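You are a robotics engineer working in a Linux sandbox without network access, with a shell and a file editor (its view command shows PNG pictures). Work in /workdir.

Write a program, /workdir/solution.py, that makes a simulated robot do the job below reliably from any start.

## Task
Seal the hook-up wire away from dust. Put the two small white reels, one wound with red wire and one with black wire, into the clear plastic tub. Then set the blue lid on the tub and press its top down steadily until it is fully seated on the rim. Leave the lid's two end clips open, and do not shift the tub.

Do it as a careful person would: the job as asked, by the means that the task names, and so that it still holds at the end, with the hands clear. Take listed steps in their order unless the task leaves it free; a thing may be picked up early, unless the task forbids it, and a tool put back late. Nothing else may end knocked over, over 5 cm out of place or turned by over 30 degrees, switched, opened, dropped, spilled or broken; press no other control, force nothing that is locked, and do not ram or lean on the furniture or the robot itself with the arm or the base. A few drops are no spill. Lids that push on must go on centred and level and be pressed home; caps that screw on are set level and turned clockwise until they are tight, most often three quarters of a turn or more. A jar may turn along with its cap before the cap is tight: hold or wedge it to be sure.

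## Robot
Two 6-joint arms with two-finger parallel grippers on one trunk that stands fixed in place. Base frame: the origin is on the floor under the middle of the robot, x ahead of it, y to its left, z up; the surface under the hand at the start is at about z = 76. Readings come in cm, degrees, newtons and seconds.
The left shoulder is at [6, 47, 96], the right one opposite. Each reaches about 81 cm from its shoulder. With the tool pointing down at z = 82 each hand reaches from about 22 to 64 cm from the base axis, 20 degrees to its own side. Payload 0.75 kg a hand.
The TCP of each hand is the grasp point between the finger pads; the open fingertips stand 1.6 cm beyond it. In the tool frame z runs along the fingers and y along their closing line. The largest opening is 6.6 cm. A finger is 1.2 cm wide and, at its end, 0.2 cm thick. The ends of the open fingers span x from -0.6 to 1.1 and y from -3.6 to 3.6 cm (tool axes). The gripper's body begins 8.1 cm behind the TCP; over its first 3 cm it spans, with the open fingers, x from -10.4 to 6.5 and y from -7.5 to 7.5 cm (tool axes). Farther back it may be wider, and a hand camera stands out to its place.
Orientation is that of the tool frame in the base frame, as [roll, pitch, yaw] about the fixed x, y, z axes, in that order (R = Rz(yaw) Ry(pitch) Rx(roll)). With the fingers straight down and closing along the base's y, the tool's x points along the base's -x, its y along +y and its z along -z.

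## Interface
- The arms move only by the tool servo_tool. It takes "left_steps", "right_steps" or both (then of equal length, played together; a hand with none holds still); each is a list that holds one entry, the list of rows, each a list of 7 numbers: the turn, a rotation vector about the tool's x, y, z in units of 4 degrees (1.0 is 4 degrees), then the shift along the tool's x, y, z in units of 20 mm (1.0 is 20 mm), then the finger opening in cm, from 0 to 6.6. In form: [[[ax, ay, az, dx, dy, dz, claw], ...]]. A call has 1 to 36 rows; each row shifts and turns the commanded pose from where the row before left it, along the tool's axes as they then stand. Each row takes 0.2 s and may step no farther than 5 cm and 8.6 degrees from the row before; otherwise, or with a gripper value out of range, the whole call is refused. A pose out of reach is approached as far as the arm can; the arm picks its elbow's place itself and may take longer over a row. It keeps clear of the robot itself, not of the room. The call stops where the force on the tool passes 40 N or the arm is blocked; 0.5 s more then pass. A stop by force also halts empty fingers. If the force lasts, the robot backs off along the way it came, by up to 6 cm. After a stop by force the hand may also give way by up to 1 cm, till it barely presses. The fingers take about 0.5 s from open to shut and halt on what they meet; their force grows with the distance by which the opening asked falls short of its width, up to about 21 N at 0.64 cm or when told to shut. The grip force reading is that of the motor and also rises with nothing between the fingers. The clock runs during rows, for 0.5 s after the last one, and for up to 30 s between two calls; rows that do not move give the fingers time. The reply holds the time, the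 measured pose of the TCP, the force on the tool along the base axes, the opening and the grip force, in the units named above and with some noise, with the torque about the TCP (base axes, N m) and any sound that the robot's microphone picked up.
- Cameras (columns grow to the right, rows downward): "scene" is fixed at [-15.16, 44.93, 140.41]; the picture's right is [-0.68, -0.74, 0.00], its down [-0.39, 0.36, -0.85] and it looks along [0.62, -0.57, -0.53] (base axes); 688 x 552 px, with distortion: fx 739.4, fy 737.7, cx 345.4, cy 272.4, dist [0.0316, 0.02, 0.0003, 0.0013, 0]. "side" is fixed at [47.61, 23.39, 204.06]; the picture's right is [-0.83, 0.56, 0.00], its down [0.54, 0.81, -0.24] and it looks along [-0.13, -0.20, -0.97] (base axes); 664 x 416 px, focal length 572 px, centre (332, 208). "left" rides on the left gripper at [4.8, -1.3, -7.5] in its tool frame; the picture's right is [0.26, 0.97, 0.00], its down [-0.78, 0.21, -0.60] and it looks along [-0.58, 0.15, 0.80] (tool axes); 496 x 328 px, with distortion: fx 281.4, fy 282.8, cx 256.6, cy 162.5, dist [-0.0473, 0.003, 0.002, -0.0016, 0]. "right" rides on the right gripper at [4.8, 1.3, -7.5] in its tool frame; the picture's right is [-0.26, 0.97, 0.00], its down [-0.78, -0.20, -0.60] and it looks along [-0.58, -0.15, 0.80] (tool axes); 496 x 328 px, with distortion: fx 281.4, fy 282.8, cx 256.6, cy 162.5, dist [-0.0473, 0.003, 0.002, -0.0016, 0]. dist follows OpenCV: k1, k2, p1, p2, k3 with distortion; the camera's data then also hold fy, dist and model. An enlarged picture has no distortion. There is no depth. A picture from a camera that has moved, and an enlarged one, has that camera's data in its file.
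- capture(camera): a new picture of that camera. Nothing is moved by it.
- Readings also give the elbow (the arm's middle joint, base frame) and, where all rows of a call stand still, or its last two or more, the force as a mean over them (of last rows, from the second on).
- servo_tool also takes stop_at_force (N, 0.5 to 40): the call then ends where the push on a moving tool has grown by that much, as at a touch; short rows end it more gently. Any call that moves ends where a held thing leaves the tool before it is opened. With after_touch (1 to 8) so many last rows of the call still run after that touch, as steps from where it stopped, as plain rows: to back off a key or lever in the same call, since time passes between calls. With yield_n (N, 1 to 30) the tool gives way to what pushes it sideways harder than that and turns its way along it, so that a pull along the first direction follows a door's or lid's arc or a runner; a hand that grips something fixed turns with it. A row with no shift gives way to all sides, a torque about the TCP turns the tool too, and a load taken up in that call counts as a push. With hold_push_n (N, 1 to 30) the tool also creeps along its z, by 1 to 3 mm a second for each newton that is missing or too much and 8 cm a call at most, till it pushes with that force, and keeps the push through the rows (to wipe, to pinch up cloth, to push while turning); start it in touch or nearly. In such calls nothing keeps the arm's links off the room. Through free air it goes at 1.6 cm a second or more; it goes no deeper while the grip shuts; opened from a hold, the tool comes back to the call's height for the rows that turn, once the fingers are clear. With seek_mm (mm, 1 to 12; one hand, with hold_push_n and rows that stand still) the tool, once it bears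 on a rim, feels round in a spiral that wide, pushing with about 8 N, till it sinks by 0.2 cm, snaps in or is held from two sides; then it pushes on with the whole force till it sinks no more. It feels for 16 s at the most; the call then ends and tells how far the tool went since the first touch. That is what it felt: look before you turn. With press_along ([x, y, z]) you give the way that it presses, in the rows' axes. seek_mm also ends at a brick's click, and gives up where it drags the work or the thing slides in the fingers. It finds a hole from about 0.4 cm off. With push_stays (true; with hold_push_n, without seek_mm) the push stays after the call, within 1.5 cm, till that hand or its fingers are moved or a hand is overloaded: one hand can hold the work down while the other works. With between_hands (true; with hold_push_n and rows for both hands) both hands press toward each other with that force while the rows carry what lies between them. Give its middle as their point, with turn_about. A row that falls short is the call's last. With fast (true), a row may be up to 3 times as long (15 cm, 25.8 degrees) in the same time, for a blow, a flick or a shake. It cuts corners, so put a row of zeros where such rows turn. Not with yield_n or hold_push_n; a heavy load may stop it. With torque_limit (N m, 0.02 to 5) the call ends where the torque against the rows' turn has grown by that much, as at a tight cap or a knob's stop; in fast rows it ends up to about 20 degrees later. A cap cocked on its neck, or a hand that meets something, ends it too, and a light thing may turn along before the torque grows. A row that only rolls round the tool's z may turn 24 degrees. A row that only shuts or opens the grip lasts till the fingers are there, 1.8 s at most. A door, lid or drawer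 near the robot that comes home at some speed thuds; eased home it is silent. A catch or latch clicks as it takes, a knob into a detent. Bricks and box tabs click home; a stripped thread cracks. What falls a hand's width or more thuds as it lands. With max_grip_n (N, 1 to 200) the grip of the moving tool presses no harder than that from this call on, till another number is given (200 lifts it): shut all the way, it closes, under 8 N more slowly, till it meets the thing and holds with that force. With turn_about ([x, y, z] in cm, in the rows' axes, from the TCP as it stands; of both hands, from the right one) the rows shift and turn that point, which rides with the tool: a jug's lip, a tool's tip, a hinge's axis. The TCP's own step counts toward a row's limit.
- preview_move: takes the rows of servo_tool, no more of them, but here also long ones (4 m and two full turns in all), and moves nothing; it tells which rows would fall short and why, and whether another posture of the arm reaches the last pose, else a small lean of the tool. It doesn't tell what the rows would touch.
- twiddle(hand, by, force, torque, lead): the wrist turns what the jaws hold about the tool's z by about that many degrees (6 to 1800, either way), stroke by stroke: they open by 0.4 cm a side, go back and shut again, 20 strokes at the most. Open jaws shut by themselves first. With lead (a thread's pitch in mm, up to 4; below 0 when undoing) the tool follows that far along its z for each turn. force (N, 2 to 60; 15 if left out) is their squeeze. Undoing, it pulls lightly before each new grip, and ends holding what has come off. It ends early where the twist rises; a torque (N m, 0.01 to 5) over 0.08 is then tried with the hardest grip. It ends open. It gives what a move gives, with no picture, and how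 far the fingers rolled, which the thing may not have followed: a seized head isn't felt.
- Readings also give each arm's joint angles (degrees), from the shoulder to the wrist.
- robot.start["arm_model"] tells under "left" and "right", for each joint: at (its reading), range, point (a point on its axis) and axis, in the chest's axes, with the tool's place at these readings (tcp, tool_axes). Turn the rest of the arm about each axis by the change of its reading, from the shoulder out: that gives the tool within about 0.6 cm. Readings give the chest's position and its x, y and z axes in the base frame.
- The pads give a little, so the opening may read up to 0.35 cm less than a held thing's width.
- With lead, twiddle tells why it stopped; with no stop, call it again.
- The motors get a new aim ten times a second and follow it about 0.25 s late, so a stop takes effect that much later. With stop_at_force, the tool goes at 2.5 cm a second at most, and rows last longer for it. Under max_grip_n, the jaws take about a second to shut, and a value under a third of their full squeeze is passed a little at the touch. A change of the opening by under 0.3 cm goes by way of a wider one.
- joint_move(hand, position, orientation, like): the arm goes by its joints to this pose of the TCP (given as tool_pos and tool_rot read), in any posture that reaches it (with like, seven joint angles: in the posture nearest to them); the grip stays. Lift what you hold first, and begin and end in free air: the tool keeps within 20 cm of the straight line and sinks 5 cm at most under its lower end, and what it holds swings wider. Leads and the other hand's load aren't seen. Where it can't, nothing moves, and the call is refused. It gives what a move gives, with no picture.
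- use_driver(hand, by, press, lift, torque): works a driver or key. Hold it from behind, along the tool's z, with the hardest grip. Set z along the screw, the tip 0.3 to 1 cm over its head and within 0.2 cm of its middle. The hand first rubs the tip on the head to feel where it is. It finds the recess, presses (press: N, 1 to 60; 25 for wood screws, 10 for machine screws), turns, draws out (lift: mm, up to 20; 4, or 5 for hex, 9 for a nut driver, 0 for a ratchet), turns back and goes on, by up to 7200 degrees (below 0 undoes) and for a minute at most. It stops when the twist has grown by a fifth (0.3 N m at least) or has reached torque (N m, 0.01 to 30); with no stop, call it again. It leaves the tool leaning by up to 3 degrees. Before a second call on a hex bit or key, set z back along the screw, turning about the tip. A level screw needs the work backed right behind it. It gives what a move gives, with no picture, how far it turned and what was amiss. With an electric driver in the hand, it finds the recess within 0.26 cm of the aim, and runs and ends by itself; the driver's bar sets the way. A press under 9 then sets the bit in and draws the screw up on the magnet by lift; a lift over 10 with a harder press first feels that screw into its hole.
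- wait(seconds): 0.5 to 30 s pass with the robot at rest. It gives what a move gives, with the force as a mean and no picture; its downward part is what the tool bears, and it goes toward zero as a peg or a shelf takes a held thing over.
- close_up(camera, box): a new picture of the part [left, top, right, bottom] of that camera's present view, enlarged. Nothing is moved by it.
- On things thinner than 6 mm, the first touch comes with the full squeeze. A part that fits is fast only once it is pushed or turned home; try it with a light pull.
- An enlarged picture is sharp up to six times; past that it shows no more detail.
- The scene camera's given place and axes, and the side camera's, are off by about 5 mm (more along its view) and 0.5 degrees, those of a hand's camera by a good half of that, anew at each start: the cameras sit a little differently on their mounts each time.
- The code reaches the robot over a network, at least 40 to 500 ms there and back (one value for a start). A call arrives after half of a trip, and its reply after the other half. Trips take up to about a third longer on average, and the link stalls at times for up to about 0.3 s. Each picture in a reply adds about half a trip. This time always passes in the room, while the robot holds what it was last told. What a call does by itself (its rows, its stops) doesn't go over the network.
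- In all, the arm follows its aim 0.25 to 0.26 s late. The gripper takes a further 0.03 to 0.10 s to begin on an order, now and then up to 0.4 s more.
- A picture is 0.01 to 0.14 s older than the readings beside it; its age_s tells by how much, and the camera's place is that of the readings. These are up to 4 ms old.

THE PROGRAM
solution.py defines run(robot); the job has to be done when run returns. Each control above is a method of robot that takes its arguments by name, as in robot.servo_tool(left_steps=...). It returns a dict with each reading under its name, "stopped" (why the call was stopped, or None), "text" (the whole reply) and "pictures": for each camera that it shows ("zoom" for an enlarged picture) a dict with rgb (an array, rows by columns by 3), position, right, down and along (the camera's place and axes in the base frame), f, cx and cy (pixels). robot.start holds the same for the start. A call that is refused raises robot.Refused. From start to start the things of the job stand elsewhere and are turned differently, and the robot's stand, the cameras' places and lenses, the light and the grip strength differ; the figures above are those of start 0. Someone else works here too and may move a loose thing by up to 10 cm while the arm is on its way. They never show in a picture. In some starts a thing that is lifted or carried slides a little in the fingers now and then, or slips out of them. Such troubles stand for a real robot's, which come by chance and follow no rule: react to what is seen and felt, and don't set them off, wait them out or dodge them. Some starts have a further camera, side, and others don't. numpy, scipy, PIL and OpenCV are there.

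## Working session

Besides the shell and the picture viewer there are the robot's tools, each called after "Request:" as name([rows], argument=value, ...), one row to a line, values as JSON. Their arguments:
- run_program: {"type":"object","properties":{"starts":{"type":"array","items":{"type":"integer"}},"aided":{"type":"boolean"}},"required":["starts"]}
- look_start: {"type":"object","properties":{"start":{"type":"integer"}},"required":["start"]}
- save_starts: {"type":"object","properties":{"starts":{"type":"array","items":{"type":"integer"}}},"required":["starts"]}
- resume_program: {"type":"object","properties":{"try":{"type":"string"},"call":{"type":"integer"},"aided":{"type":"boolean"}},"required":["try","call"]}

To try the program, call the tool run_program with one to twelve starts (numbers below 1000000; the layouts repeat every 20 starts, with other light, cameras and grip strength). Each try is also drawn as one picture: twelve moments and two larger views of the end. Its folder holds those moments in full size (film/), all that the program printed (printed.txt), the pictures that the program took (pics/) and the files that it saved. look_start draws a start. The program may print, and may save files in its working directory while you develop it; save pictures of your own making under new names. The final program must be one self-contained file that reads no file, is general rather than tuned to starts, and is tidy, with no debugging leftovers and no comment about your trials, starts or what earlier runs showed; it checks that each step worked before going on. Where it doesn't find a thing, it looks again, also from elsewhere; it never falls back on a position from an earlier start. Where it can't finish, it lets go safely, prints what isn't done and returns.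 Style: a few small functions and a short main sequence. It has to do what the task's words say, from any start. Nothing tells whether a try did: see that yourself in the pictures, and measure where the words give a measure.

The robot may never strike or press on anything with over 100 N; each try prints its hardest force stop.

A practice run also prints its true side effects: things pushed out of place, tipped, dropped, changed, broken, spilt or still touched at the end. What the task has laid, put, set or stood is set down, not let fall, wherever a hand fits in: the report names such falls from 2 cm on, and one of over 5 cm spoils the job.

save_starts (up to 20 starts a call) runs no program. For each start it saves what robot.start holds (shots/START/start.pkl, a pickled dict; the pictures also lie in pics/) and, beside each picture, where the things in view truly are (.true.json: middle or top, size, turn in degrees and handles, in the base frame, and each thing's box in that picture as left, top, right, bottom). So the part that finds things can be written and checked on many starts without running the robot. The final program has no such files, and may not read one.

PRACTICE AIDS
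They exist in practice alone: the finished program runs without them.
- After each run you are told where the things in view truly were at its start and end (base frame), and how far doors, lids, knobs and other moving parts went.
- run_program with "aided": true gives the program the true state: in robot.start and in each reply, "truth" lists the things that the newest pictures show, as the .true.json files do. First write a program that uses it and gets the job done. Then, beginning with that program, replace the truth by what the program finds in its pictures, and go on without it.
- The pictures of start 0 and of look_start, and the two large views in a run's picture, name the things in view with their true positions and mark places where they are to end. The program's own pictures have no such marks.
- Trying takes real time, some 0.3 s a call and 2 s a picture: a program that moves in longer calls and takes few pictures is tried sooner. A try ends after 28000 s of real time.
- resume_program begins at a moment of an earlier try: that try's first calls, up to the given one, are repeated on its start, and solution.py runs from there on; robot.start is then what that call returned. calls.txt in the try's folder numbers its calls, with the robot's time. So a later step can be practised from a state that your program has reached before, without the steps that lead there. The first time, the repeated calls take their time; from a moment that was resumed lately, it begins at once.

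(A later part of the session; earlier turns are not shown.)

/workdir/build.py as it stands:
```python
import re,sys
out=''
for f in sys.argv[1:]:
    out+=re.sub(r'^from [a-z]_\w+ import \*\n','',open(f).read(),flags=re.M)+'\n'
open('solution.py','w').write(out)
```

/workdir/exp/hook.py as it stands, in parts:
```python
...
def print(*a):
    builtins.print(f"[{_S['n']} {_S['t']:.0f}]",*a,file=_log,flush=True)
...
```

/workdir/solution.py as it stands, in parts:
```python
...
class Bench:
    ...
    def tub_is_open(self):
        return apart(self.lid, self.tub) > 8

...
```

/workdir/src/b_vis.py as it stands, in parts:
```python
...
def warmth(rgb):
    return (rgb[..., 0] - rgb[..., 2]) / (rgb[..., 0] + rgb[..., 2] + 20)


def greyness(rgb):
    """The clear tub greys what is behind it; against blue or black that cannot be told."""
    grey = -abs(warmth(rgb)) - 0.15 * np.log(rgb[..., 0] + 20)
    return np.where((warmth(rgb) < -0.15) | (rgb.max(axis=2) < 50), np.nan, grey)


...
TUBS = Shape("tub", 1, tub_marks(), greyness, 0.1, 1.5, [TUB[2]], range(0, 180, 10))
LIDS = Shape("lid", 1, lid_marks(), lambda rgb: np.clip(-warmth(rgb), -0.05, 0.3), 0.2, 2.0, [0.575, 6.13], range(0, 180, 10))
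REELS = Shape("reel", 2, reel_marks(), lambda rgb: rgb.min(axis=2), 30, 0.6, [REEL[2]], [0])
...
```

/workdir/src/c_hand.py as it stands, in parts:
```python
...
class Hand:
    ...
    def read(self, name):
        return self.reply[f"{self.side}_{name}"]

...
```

```bash
cd /workdir && sed -n 330,846p solution.py
```

```text
        self.outward = np.sign(self.shoulder[1])
        self.aim, self.play, self.opening, self.heard_snap = self.reading(), PLAY.copy(), OPEN, False
        self.error = np.zeros(6)  # from where the motors say the hand is to where it is seen to be
        self.mount = None  # the camera's pose in the hand's frame
        self.load = self.origin = self.hold = None  # the shape it holds, where that lay, and the hand's pose on it

    def call(self, control, **arguments):
        reply = getattr(self.robot, control)(**arguments)
        self.heard_snap |= "snap" in reply["text"]
        if control != "capture":
            self.reply = reply
        if reply.get("stopped"):
            self.aim = self.reading()
            raise (ForceStop if "force" in reply["stopped"] else Trouble)(reply["stopped"])
        return reply

    def read(self, name):
        return self.reply[f"{self.side}_{name}"]

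    def reading(self):
        turn = Rotation.from_euler("xyz", self.read("tool_rot"), degrees=True).as_rotvec(degrees=True)
        return pose(self.read("tool_pos"), turn) @ TIPS

    def pose(self):
        return moved(self.reading(), self.error)

    def holds(self):
        return self.opening == SHUT and self.read("opening") > 1

    def arm(self, T):
        """From the shoulder to the wrist of a hand at T."""
        return apply(moved(T, -self.error), WRIST) - self.shoulder

    def wrist_bend(self, T):
        """By how much more steeply than the forearm a hand at T points down."""
        arm = self.arm(T)
        ahead, _, upward = yawed(-bearing(arm))[:3] @ T[:, 2]
        forearm = np.arcsin(arm[2] / norm(arm)) - np.arccos(min(1, norm(arm) / ARM_LENGTH))
        return np.degrees(forearm + np.arctan2(upward, -ahead))

    def eased(self, T, reach=0):
        """A pose in free air, drawn in towards the shoulder where the arm would have to stretch."""
        arm = self.arm(T)
        return pose(arm * (1, 1, 0) * min(0, max(reach, EASY_REACH) / norm(arm) - 1)) @ T

    def over(self, T, height):
        return self.eased(T @ up(height), norm(self.arm(T)))

    def jacobian(self):
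        T, columns, tips = pose(self.chest), [], self.reading()[:3, 3]
        for axis, point, zero, angle in zip(*map(self.model.get, ("axis", "point", "at")), self.read("joint angles")):
            if any(axis):
                way = T[:3, :3] @ axis
                columns.append([*np.radians(np.cross(way, tips - apply(T, point))), *way])
                T = T @ pose(point, np.multiply(axis, angle - zero)) @ inv(pose(point))
        return np.transpose(columns)

    def lag(self):
        """By how much each joint trails its aim."""
        J = self.jacobian()
        spread = (J * np.ptp(PLAY, axis=0) ** 2).T
        return spread @ solve(J @ spread + 0.007 * np.eye(6), gap(self.reading(), self.aim))

    def send(self, *aims, step=2.5):
        """Move the arm's aim in straight lines through some poses, by so many cm a row."""
        path = [twist(self.aim)]
        for end in map(twist, aims):
            way = end - path[-1]
            path += list(np.linspace(path[-1], end, int(max(norm(way[:3]), norm(way[3:]) / 3) / step) + 2)[1:])
        tools = [pose(p[:3], p[3:]) @ inv(TIPS) for p in path]
        steps = [twist(inv(a) @ b) for a, b in zip(tools, tools[1:])]
        rows = [np.r_[s[3:] / 4, s[:3] / 2, self.opening].tolist() for s in steps]
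        for k in range(0, len(rows), 36):
            self.call("servo_tool", **{f"{self.side}_steps": [rows[k:k + 36]]})
        self.aim = aims[-1]

    def approach(self, target, step):
        """Send the aim ahead of a pose by as much as each joint's friction takes, and learn how much that was."""
        now, J = self.reading(), self.jacobian()
        need = solve(J, gap(now, target))
        turning, edge = abs(need) > 0.2, ((need > 0).astype(int), range(6))
        lag = self.lag()
        lead = J @ np.clip(np.where(turning, self.play[edge], lag), *MOST_PLAY)
        lead += np.clip(gap(now, self.aim) - J @ lag, -0.3, 0.3)
        self.send(moved(now, lead), moved(target, lead), step=step)
        if norm(gap(now, target)) < 15:
            self.play[edge] += 0.6 * turning * (np.clip(self.lag(), *MOST_PLAY) - self.play[edge])

    def go(self, target, within=0.8, step=2.5, tries=3):
        for _ in range(tries):
            way = gap(self.pose(), target)
            distance = max(norm(way[:3]), norm(way[3:]) / 4)
            if distance < within:
                return
            with suppress(ForceStop):
                self.approach(moved(target, -self.error), min(step, 0.5 + distance / 3))
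        if norm(gap(self.pose(), target)[:3]) > within + 1:
            self.aim, self.play = self.reading(), PLAY.copy()
            raise Trouble(f"the {self.side} hand did not get where it was sent")

    def withdraw(self):
        """Back out along the fingers until the hand is well above the tub's rim."""
        T = self.pose()
        if T[2, 3] < TABLE + 9:
            self.go(self.over(T, (TABLE + 11 - T[2, 3]) / T[2, 2]), step=1)

    def aloft(self, x, y, yaw):
        return pose((x, y * self.outward, TABLE + 26), (0, 0, yaw * self.outward))

    def grip(self, opening):
        tries, self.opening = 3 * (opening != self.opening), opening
        for _ in range(tries):
            with suppress(ForceStop):
                return self.send(self.aim)

    def view(self):
        """A picture from the hand's camera, without the fingers. The first one tells how the camera sits."""
        view = View(self.call("capture", camera=self.side)["pictures"][self.side])
        if self.mount is None:
            self.mount = inv(fit(FINGERS, view, self.reading(), [0.3] * 6)[0]) @ view.pose
        view.pose = self.pose() @ self.mount
        finger = np.concatenate([finger_corners(height, self.read("opening")) for height in (0, 6)])
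        for side in (1, -1):
            view.hide(apply(self.pose(), finger * (1, side, 1)))
        return view

    def view_load(self):
        """A picture that also tells how the load now lies in the fingers."""
        view, held = self.view(), self.load._replace(marks=apply(inv(self.hold), self.load.marks))
        seen, support = fit(held, view, self.pose(), PINCHED, 0.4)
        if support > 0.7:
            self.hold = self.hold @ inv(seen) @ self.pose()
        if self.load is LIDS and (support < 0.7 or tilt(inv(seen) @ self.pose()) > 16):
            raise Trouble("the lid has slid in the fingers")
        return view

    def align(self, view, tub, slack, within, in_sight):
        """Learn the hand's error from where its camera sees the tub."""
        seen = track(TUBS, view, tub, slack, within, in_sight)
        error = gap(self.reading(), tub @ inv(seen) @ self.pose())
        if norm(error[:3]) > 4 or norm(error[3:]) > 12:
            raise Trouble("the tub is not where it was")
        self.error, view.pose = error, tub @ inv(seen) @ view.pose


# ---------------------------------------------------------------- planning

CLIP_GRIP = pose((-9.63, 0, -0.22), (0, -15, 0))  # across an end clip, in the lid's frame
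SEAT = up(TUB[2] + LID[2])  # the seated lid, in the tub's frame
HOVER = pose((-2, 0, 11))  # from a grip to a good view of it
LEANS = [pose(turn=(x, y, 0)) for x in (0, 12, -12, 24, -24) for y in (0, -10, -20, -28) if np.hypot(x, y) < 32]
TUB_EDGES = box_marks(TUB)[:, 0]
Plan = namedtuple("Plan", "merit pose")


def clearance(T, points, opening):
    """How far the nearest point lies outside the fingers and body of a hand at T."""
    x, y, z = apply(inv(T), points).T
    span = opening / 2 + 0.2 + np.minimum(0.5 * z, 2.6)
    fingers = np.max([abs(x) - 0.5 - 0.4 * z, abs(y) - span, -z], axis=0)
    body = np.max([abs(x - 2.35) - 8.45, abs(y) - 7.5, 9.65 - z], axis=0)
    return np.minimum(fingers, body).min()


def choose(hand, options, obstacles, opening, liking=lambda T: 0):
    """The best of some hand poses: easy for the arm, clear of the obstacles and upright."""
    def merit(T):
        facing = abs((bearing(T[:, 0]) - bearing(hand.arm(T)) + 180) % 360 - 180)
        if facing > 115 or abs(bearing(T[:, 0])) > 165:
            return -np.inf
        stretch = np.interp(norm(hand.arm(T)), (46, EASY_REACH, FULL_REACH, 160), (0, 0.1, 0.5, 100))
        straight_wrist = max(0, 32 - hand.wrist_bend(T)) ** 2 / 300
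        crowding = np.exp(-clearance(T, obstacles, opening))
        return 1 - crowding - stretch - straight_wrist - tilt(T) / 200 - facing / 2000 + liking(T)

    return max((Plan(merit(T), T) for T in options), key=lambda plan: plan.merit)


def plan_reel_grip(bench, hand, reel, every=10):
    turns = product(range(0, 360, every), range(-30, 11, 10))
    options = [reel @ yawed(yaw) @ pose(turn=(0, lean, 0)) for yaw, lean in turns]
    others = [apply(other, REELS.marks[:, 0]) for other in bench.loose if apart(other, reel) > 3.5]
    obstacles = np.concatenate([bench.tub_edges(), apply(bench.lid, LIDS.marks[:, 0]), *others])
    return choose(hand, options, obstacles, AROUND_REEL)


def plan_reel_release(bench, hand):
    """A hand pose inside the tub; the first reel goes towards an end, to leave room for the second."""
    def room_left(T):
        return 0 if bench.stowed else 0.5 - 1.5 * np.exp(-0.35 * abs((inv(bench.tub) @ T)[0, 3]))

    spots = [pose((x, y, 2.2 - TUB[2])) for x, y in product(np.arange(-4.5, 4.6, 0.5), (0, 0.7, -0.7, 1.3, -1.3))]
    spots = [spot for spot in spots if all(apart(spot, reel) > 4.2 for reel in bench.stowed)]
    options = [bench.tub @ spot @ side @ lean for spot, side, lean in product(spots, map(yawed, (90, -90)), LEANS)]
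    inside = np.concatenate([TUB_EDGES * (0.97, 0.95, 1), *(apply(T, REELS.marks[:, 0]) for T in bench.stowed)])
    return choose(hand, options, apply(bench.tub, inside), OFF_REEL, room_left)


def plan_clip_grip(bench, hand, lid):
    return choose(hand, [lid @ yawed(yaw) @ CLIP_GRIP for yaw in (0, 180)], bench.tub_edges(), OPEN)


def plan_seat(bench, hand):
    """The lid's pose on the tub, turned the way round that suits the hand."""
    return plan_clip_grip(bench, hand, bench.tub @ SEAT).pose @ inv(CLIP_GRIP)


# ---------------------------------------------------------------- the bench

# Places high over the table, as x, y and yaw for the left hand.
BERTHS = [(28, 36, -50), (14, 24, -80)]
LOOKOUTS = [(28, 36, -50), (38, 20, -100), (36, 40, 30)]


class Bench:
    """What is known of the things: the tub, the lid, the loose reels and, in the tub's frame, the stowed ones."""

    def __init__(self, robot):
        scene = View(robot.start["pictures"]["scene"])
        self.robot, self.hands, self.lid_hand = robot, [Hand(robot, "left"), Hand(robot, "right")], None
        self.tub, self.lid, self.loose, self.stowed = distinct(find(TUBS, scene, STANDING))[0], None, [], []
        self.line_of_sight = np.linspace(scene.pose[:2, 3], self.tub[:2, 3])

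    def tub_edges(self):
        return apply(self.tub, TUB_EDGES * (1.08, 1, 1))  # with the ledges at its ends

    def tub_is_open(self):
        return apart(self.lid, self.tub) > 8

    def lid_snapped(self):
        return any(hand.heard_snap for hand in self.hands)

    def park(self, hand):
        """Take a hand to where it does not hide the things from the scene camera."""
        berths = [hand.aloft(*berth) for berth in BERTHS]
        hand.withdraw()
        hand.go(max(berths, key=lambda T: min(22, *norm(self.line_of_sight - T[:2, 3], axis=1))), 2.5)

    def views(self):
        """Pictures from ever more places, each with the slack that its camera's pose calls for."""
        for camera in ("scene", "side"):
            if camera in self.robot.start["pictures"]:
                yield View(self.hands[0].call("capture", camera=camera)["pictures"][camera]), STANDING
        for lookout, hand in product(LOOKOUTS, self.hands):
            hand.go(hand.aloft(*lookout), 2.5)
            view = hand.view()
            self.park(hand)
            yield view, LOOSE

    def search(self, shape, known=()):
        """Where the things of a shape are. The longer the search goes on, the less support will do."""
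        def beyond_reach(T):
            return max(0, min(apart(T, pose(hand.shoulder)) for hand in self.hands) - 64)

        finds = [(T, SURE) for T in known]
        for k, (view, slack) in enumerate(self.views()):
            finds += [(T, support - 0.03 * beyond_reach(T)) for T, support in sightings(shape, view, slack)]
            things = distinct(finds, SURE - 0.015 * k)
            if len(things) >= shape.count:
                return things[:shape.count]
        raise Trouble(f"cannot find the {shape.name}")

    def find_tub(self):
        self.tub = turned_like(standing(self.search(TUBS)[0], TUB), self.tub)

    def survey(self):
        self.find_tub()
        self.lid = self.search(LIDS)[0]
        reels = [standing(T, REEL) for T in self.search(REELS, [self.tub @ T for T in self.stowed])]
        self.loose = [T for T in reels if not is_in(T, self.tub)]
        self.stowed = [inv(self.tub) @ T for T in reels if is_in(T, self.tub)]


def standing(T, half):
    return pose((*T[:2, 3], TABLE + half[2]), (0, 0, bearing(T[:, 0])))


def is_in(reel, tub):
    return np.all(abs((inv(tub) @ reel)[:2, 3]) < TUB[:2])


# ---------------------------------------------------------------- handling

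def inspect_tub(bench, hand, height=7):
    """Look into the open tub, align the hand with it and note where the reels lie in it."""
    hand.grip(OPEN)
    hand.go(hand.eased(plan_seat(bench, hand) @ up(height) @ CLIP_GRIP))
    view = hand.view()
    hand.align(view, bench.tub, LOOSE, 6, 0.3)
    seen = [inv(bench.tub) @ T for T in distinct(sightings(REELS, view, STANDING), 0.78) if is_in(T, bench.tub)]
    bench.stowed = distinct([(T, 0) for T in seen + bench.stowed])[:len(bench.stowed)]


def pick_up(bench, hand, shape, thing, plan, slack, opening):
    """Close in on a thing, looking at it on the way, and lift it."""
    for _ in range(4):
        grip = plan(bench, hand, thing).pose
        hold = inv(turned_like(thing, grip)) @ grip
        hand.go(hand.eased(grip @ HOVER))
        thing = track(shape, hand.view(), grip @ inv(hold), slack, 5)
        if apart(thing @ hold, grip) < 1.2:
            break
    hand.grip(opening)
    hand.go(hand.over(thing @ hold, 8))
    hand.go(thing @ hold @ up(3.5), 0.4, step=1)
    thing = track(shape, hand.view(), thing, slack, 1.5)
    for height in (1.8, 0.6, 0):
        hand.go(thing @ hold @ up(height), 0.2, tries=2)
    hand.load, hand.origin, hand.hold = shape, thing, hold
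    hand.grip(SHUT)
    hand.go(hand.eased(up(CARRY - thing[2, 3]) @ hand.pose(), norm(hand.arm(hand.pose()))), step=1)
    if not hand.holds():
        raise Trouble(f"the {shape.name} is not in the hand")
    hand.view_load()


def put_down(hand, target, opening):
    """Lower the hand along its fingers to a pose, let go and back out."""
    hand.go(hand.over(target, 9), step=1.5)
    for height in (6, 3, 1.2, 0):
        hand.go(hand.over(target, height), 0.3, step=0.7, tries=2)
    hand.grip(opening)
    hand.withdraw()


def put_back(bench, hand):
    """Set the load down where it came from, or beside that if the tub has come too near."""
    def room(T):
        return cdist(apply(T, hand.load.marks[:, 0]), bench.tub_edges()).min()

    spot, needed = up(0.4) @ hand.origin, min(3, room(hand.origin) - 1)
    hand.withdraw()
    hand.go(hand.eased(up(CARRY - spot[2, 3]) @ spot @ hand.hold), step=1.5)
    with suppress(Trouble):
        bench.find_tub()
    while room(spot) < needed:
        spot[1, 3] += hand.outward
    put_down(hand, spot @ hand.hold, AROUND_REEL)


def clear_hands(bench):
    for hand in bench.hands:
        if hand.holds():
            put_back(bench, hand)
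        bench.park(hand)
        hand.grip(OPEN)


# ---------------------------------------------------------------- the reels

# Standing, leaning on something and lying on its side: the shape, its slack and the angle between its grips.
REEL_POSTURES = [(REELS, LEVEL, 10), (REELS, LEANING, 10), (LYING, TURNING, 90)]


def pick_reel(bench, hand, reel):
    """See how a reel rests and pick it up to suit."""
    hand.go(hand.eased(plan_reel_grip(bench, hand, reel).pose @ HOVER))
    view = hand.view()
    for least, (shape, slack, every) in product((0.9, 0.7), REEL_POSTURES):
        for seen in distinct(find(shape, view, slack, [reel]), least):
            if apart(seen, reel) < 3.5:
                return pick_up(bench, hand, shape, seen, partial(plan_reel_grip, every=every), slack, AROUND_REEL)
    raise Trouble("the reel is not where it was")


def set_reel(hand, release, floor, opening):
    """Let go of the reel at a planned hand pose, raised or lowered to suit how the reel hangs."""
    reel = release @ inv(hand.hold)
    lowest = reel[2, 3] - REEL[2] * abs(reel[2, 2]) - REEL[0] * norm(reel[:2, 2])
    put_down(hand, up(floor + 0.6 - lowest) @ release, opening)
    return standing(reel, REEL)


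def pass_reel(bench, hand, reel):
    """Stand a reel on the lid, where the other hand reaches it."""
    inspect_tub(bench, hand)
    pick_reel(bench, hand, reel)
    release = plan_reel_grip(bench, hand, standing(bench.lid, REEL) @ up(2)).pose
    set_reel(hand, release, TABLE + 0.65, AROUND_REEL)


def stow_reel(bench, hand, reel):
    inspect_tub(bench, hand)
    release = plan_reel_release(bench, hand).pose
    pick_reel(bench, hand, reel)
    hand.go(hand.eased(pose(bench.tub[:3, 3], turn_of(release)) @ pose((-5, 0, 10.5))), step=1.5)
    view = hand.view_load()
    view.hide(apply(hand.pose() @ inv(hand.hold), corners(REEL)))
    hand.align(view, bench.tub, LEVEL, 3, 0.25)
    bench.stowed.append(inv(bench.tub) @ set_reel(hand, release, TABLE + 0.2, OFF_REEL))
    inspect_tub(bench, hand)


def move_next_reel(bench):
    """Stow the reel that is hardest to stow, or pass it on if the hand that reaches it hardly reaches the tub."""
    def ease(hand, reel):
        return min(plan_reel_grip(bench, hand, reel).merit, releases[hand])

    releases = {hand: plan_reel_release(bench, hand).merit for hand in bench.hands}
    jobs = [(max(bench.hands, key=lambda hand: ease(hand, reel)), reel) for reel in bench.loose]
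    hand, reel = min(jobs, key=lambda job: releases[job[0]])
    nearer = max(bench.hands, key=lambda hand: plan_reel_grip(bench, hand, reel).merit)
    if ease(hand, reel) < -0.25 < max(releases.values()) and apart(reel, bench.lid) > 4:
        pass_reel(bench, nearer, reel)
    else:
        stow_reel(bench, hand, reel)


def stow_reels(bench):
    for _ in range(6):
        clear_hands(bench)
        bench.survey()
        if not bench.loose:
            return
        move_next_reel(bench)
    raise Trouble("a reel stays outside the tub")


# ---------------------------------------------------------------- the lid

# The lid's way into the tub: how far ahead of its seat it is, how far its far end is swung to the left,
# how high its near end is and by how much it is rolled to the left.
WAY_OVER = [(-0.55, -0.5, 4.2, 4), (-0.55, -0.5, 2.8, 4)]
WAY_IN = [(-0.55, -0.5, 2.4, 4), (-0.5, -0.5, 1.4, 4), (-0.3, 0.1, 1.3, 4), (-0.05, 0.3, 1, 0), (0.25, 0.05, 0.25, 0)]


def set_lid(bench, hand):
    """Carry the lid by a clip, dip a far corner of its ribs into the tub, slide it up to the walls and lower it."""
    def slanted(ahead, swing, height, roll):
        corner = pose((-LID[0], TUB[1], 0))
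        slant = corner @ pose(turn=(0, 6, 0)) @ pose(turn=(-roll, 0, 0)) @ inv(corner)
        return seat @ pose((ahead, 0.56 * swing, height), (0, 0, 3.35 * swing)) @ slant @ hand.hold

    if bench.tub_is_open():
        inspect_tub(bench, hand, 3)
    pick_up(bench, hand, LIDS, bench.lid, plan_clip_grip, LOOSE, OPEN)
    seat = plan_seat(bench, hand)
    hand.go(hand.eased(slanted(-0.55, 0, 7, 4), FULL_REACH), step=1.2)
    for waypoint in WAY_OVER:
        hand.go(slanted(*waypoint), 0.3, step=0.7)
        hand.align(hand.view_load(), bench.tub, SLIDING, 1.5, 0.15)
    for waypoint in WAY_IN:
        hand.go(slanted(*waypoint), 0.2, step=0.2, tries=2)
    hand.grip(OPEN)
    hand.withdraw()


def lid_rise(bench, hand):
    """Look at the lid on the tub and tell how far its highest corner stands above its seat."""
    seat = plan_seat(bench, hand)
    hand.grip(OPEN)
    hand.go(hand.eased(seat @ up(5) @ CLIP_GRIP))
    bench.lid = track(LIDS, hand.view(), seat, LOOSE, 3)
    return apply(inv(seat) @ bench.lid, corners(LID * (1, 1, 0)))[:, 2].max()


def press_lid(bench, hand):
    """Press the lid's middle with the shut fingers. The aim leads each joint so that the push stays vertical."""
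    top = pose((*bench.lid[:2, 3], TABLE + 2 * TUB[2] + 0.7), (0, 0, bearing(hand.pose()[:, 0])))
    start = choose(hand, [top @ lean for lean in LEANS], bench.tub_edges(), SHUT).pose
    hand.grip(SHUT)
    hand.go(hand.over(start, 4))
    hand.go(start @ up(1.2), 0.3, step=0.7)
    hand.go(start, 0.3, step=0.5, tries=1)
    J, rest = hand.jacobian(), hand.aim
    per_newton = -J @ np.degrees(np.degrees(J[2]) / 100 / STIFFNESS)
    with suppress(ForceStop):
        for force in (10, 17, 24, 31):
            hand.send(moved(rest, force * per_newton), step=0.2)
            hand.send(*[hand.aim] * 10)  # hold the push for 2 s
            if bench.lid_snapped() and force > 15:
                break
        hand.send(moved(rest, -22 * per_newton), step=0.4)
    hand.withdraw()


def close_tub(bench):
    """Set the lid on the tub, anew if it rides on the rim, and press it until it snaps home."""
    def ease(hand):
        return min(plan_clip_grip(bench, hand, T @ up(3)).merit for T in (bench.lid, bench.tub @ SEAT))

    stow_reels(bench)
    if bench.lid_hand is None or bench.tub_is_open():
        bench.lid_hand = max(bench.hands, key=ease)
    hand = bench.lid_hand
    for allowed in (0.42, 0.5, 0.7):
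        if not bench.lid_snapped():
            set_lid(bench, hand)
        if lid_rise(bench, hand) < allowed:
            press_lid(bench, hand)
            break
    if not bench.lid_snapped() or lid_rise(bench, hand) > 0.7:
        raise Trouble("the lid has not snapped home")


# ---------------------------------------------------------------- the job

def manage(bench, step, tries):
    """Whether a step came to its end within so many tries."""
    for _ in range(tries):
        try:
            step(bench)
            return True
        except (Trouble, bench.robot.Refused) as trouble:
            print(f"{step.__name__}: {trouble}")
    return False


def run(robot):
    bench = Bench(robot)
    if not manage(bench, stow_reels, 10):
        print("Not done: the reels are not both in the tub, and the lid is not on.")
    elif not manage(bench, close_tub, 8):
        print("Not done: the lid is not seated on the tub.")
    if not manage(bench, clear_hands, 3):
        print("Not done: the hands are not clear.")
```

```bash
cd /workdir && cat mk.sh; cat exp/hook.py; awk 'length>120{print FILENAME": "FNR": "length}' src/*.py
```

```text
python3 build.py src/a_geom.py src/b_vis.py src/c_hand.py src/d_task.py "$@"

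# ======== debug hooks
import builtins, time as _time, traceback, pickle
np.set_printoptions(precision=2, suppress=True, linewidth=200)
_log=open('log.txt','w'); _S={'n':0,'t':0,'truth':{}}
def print(*a):
    builtins.print(f"[{_S['n']} {_S['t']:.0f}]",*a,file=_log,flush=True)
class _R:
    def __init__(s,r): s.r=r; s.start=r.start; s.Refused=r.Refused; s.note(r.start)
    def note(s,r):
        _S['t']=r.get('time',_S['t'])
        for t in r.get('truth') or []:
            n=t['name']
            if n in ('tub lid','spares tub','red wire reel','black wire reel'):
                v=np.array([*t['centre'],t['yaw'],t['tilt']]); _S[n]=t; o=_S['truth'].get(n)
                if o is None or norm((v-o)[:3])>(.15 if n=='spares tub' or n=='tub lid' and _S.get('step') in ('lid_rise','press_lid') else 1.5): print('   true',n,v); _S['truth'][n]=v
    def __getattr__(s,k):
        def f(**a):
            r=getattr(s.r,k)(**a); _S['n']+=1; s.note(r)
            if k=='servo_tool':
                x=[l for l in r['text'].split('\n') if not l.startswith(('left','right','chest','time','stops so'))]
                if x: print('!!',x,r.get(next(iter(a))[:-6]+'_wrist_force'))
            elif 'heard' in r['text']: print('!!',k,[l for l in r['text'].split('\n') if 'heard' in l])
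            if k=='servo_tool' and _S.get('step')=='press_lid' and len(next(iter(a.values()))[0])==10: print('PRESS',r[_S['hand'].side+'_wrist_force'])
            return r
        return f
def _rel():
    if 'tub lid' not in _S: return ''
    l,t=_S['tub lid'],_S['spares tub']; T=turned_like(pose(t['centre'],(0,0,t['yaw'])),_S['hand'].pose())
    return f"T{apply(inv(T@up(3)),l['centre']).round(1)} yaw {(l['yaw']-t['yaw']+90)%180-90:.0f} tilt {l['tilt']} {l['foot_top_z']}"
_views=[]
_find=find
def find(shape,view,slack,hints=(),in_sight=0.5):
    out=rec=_find(shape,view,slack,hints,in_sight); good=distinct(rec,.75)
    print('find',shape.name if shape is not LYING else 'lying',' '.join(f'{s:.2f}' for T,s in rec),*[twist(T).round(1) for T in good],*(['d',gap(hints[0],good[0])[:3]] if len(hints) and good else []))
    _views.append(dict(n=_S['n'],shape=shape.name,pose=view.pose.copy(),slack=slack,hints=hints,in_sight=in_sight,rec=rec,mask=np.packbits(np.isnan(view.rgb[...,0])))); pickle.dump(_views,open('views.pkl','wb'))
    return out
_align=Hand.align
def _al(s,*a,**k):
    e=s.error; r=_align(s,*a,**k); print('align',s.side,s.error,'change',s.error-e); return r
Hand.align=_al
_vl=Hand.view_load
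def _v(s):
    global fit
    real=fit; rec=[]; h=s.hold
    def spy(sh,view,*a,**k):
        r=real(sh,view,*a,**k); rec.append(r)
        _views.append(dict(n=_S['n'],shape=sh.name,pose=view.pose.copy(),slack=0,hints=[s.pose()@inv(h)],in_sight=.4,rec=[(r[0]@inv(h),r[1])],mask=np.packbits(np.isnan(view.rgb[...,0])))); return r
    fit=spy
    try: return _vl(s)
    finally:
        fit=real
        if rec: print('HELD',s.load.name,f'{rec[-1][1]:.2f}',twist(inv(s.pose())@rec[-1][0]))
Hand.view_load=_v
_go=Hand.go
def _g(s,target,within=0.8,*a,**k):
    n=_S['n']; _S['target']=target; _go(s,target,within,*a,**k); _S['target']=None; w=gap(s.pose(),target)
    if max(norm(w[:3]),norm(w[3:])/5)>within+.1: print('go short',_S['n']-n,within,w,twist(target))
    if _S.get('step')=='set_lid' and k.get('step')==0.2 and within==.2: R=(target@inv(s.hold))[:3,:3].T; print('WAY',_S['n']-n,R@-w[:3],(R@-w[3:]).round(1),_rel())
Hand.go=_g
_grip=Hand.grip
def _gr(s,o):
    b=s.opening; _grip(s,o)
    if b!=o: print('grip',s.side,o,s.read('opening'),twist(s.pose()))
Hand.grip=_gr
_send=Hand.send; _L=[]
def _sd(s,*a,**k):
    try: _send(s,*a,**k)
    finally: _L.append((_S['n'],s.side,s.jacobian(),s.aim,s.reading(),s.pose(),s.read('wrist_force'),s.read('opening'),_S.get('target')))
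Hand.send=_sd
def _trace(name):
    f=globals()[name]
    def g(bench,*a):
        _S['bench']=bench; _S['hand']=a[0]; _S['step']=name; print('STEP',name,*([a[0].side] if a else []))
        try: return f(bench,*a)
        finally:
            _S['step']=None
            if name=='lid_rise': print('HOME',twist(inv(turned_like(bench.tub@SEAT,bench.lid))@bench.lid),_rel())
    g.__name__=name; globals()[name]=g
for _n in 'pass_reel stow_reel set_lid lid_rise press_lid put_back'.split(): _trace(_n)
_run=run
def run(robot):
    t=_time.process_time()
    try: _run(_R(robot))
    except Exception: print(traceback.format_exc()); builtins.print('CRASH')
    pickle.dump(_L,open('moves.pkl','wb')); print('cpu',_time.process_time()-t)
src/b_vis.py: 77: 126
```

```bash
cd /workdir && cat build.py && python3 - <<'E'
p='src/b_vis.py'
s=open(p).read()
s=s.replace('''def greyness(rgb):''','''def blueness(rgb):
    return np.clip(-warmth(rgb), -0.05, 0.3)


def greyness(rgb):''')
s=s.replace('lambda rgb: np.clip(-warmth(rgb), -0.05, 0.3), 0.2','blueness, 0.2')
open(p,'w').write(s)
E
head -3 src/c_hand.py | cat -A | head; head -3 src/d_task.py | cat -A;  tail -2 src/b_vis.py | cat -A
```

```text
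import re,sys
out=''
for f in sys.argv[1:]:
    out+=re.sub(r'^from [a-z]_\w+ import \*\n','',open(f).read(),flags=re.M)+'\n'
open('solution.py','w').write(out)
from b_vis import *$
# ---------------------------------------------------------------- hands$
# A hand's frame lies between its fingertips, with z up the fingers and x the way its camera looks.$
from c_hand import *$
# ---------------------------------------------------------------- planning$
$
            return turned_like(T, last)$
    raise Trouble(f"the {shape.name} is not where it was")$
```

```bash
cd /workdir && cat > build.py <<'E'
import re,sys
parts=[re.sub(r'^from [a-z]_\w+ import \*\n','',open(f).read(),flags=re.M).strip('\n') for f in sys.argv[1:]]
open('solution.py','w').write('\n\n\n'.join(parts)+'\n')
E
sh mk.sh && python3 - <<'E'
import ast,re
s=open('/workdir/solution.py').read()
t=ast.parse(s)
names=set()
for n in ast.walk(t):
    if isinstance(n,(ast.FunctionDef,ast.ClassDef)): names.add(n.name)
for n in t.body:
    if isinstance(n,ast.Assign):
        for x in ast.walk(n.targets[0]):
            if isinstance(x,ast.Name): names.add(x.id)
    if isinstance(n,(ast.Import,ast.ImportFrom)):
        for a in n.names: names.add(a.asname or a.name)
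print([n for n in names if len(re.findall(r'\b'+n+r'\b',s))<2])
print(max(map(len,s.split('\n'))), 'truth' in s, 'open(' in s.replace('tub_is_open(',''))
E
cp solution.py exp/sol_v1.py
```

```text
['run']
120 False False
```

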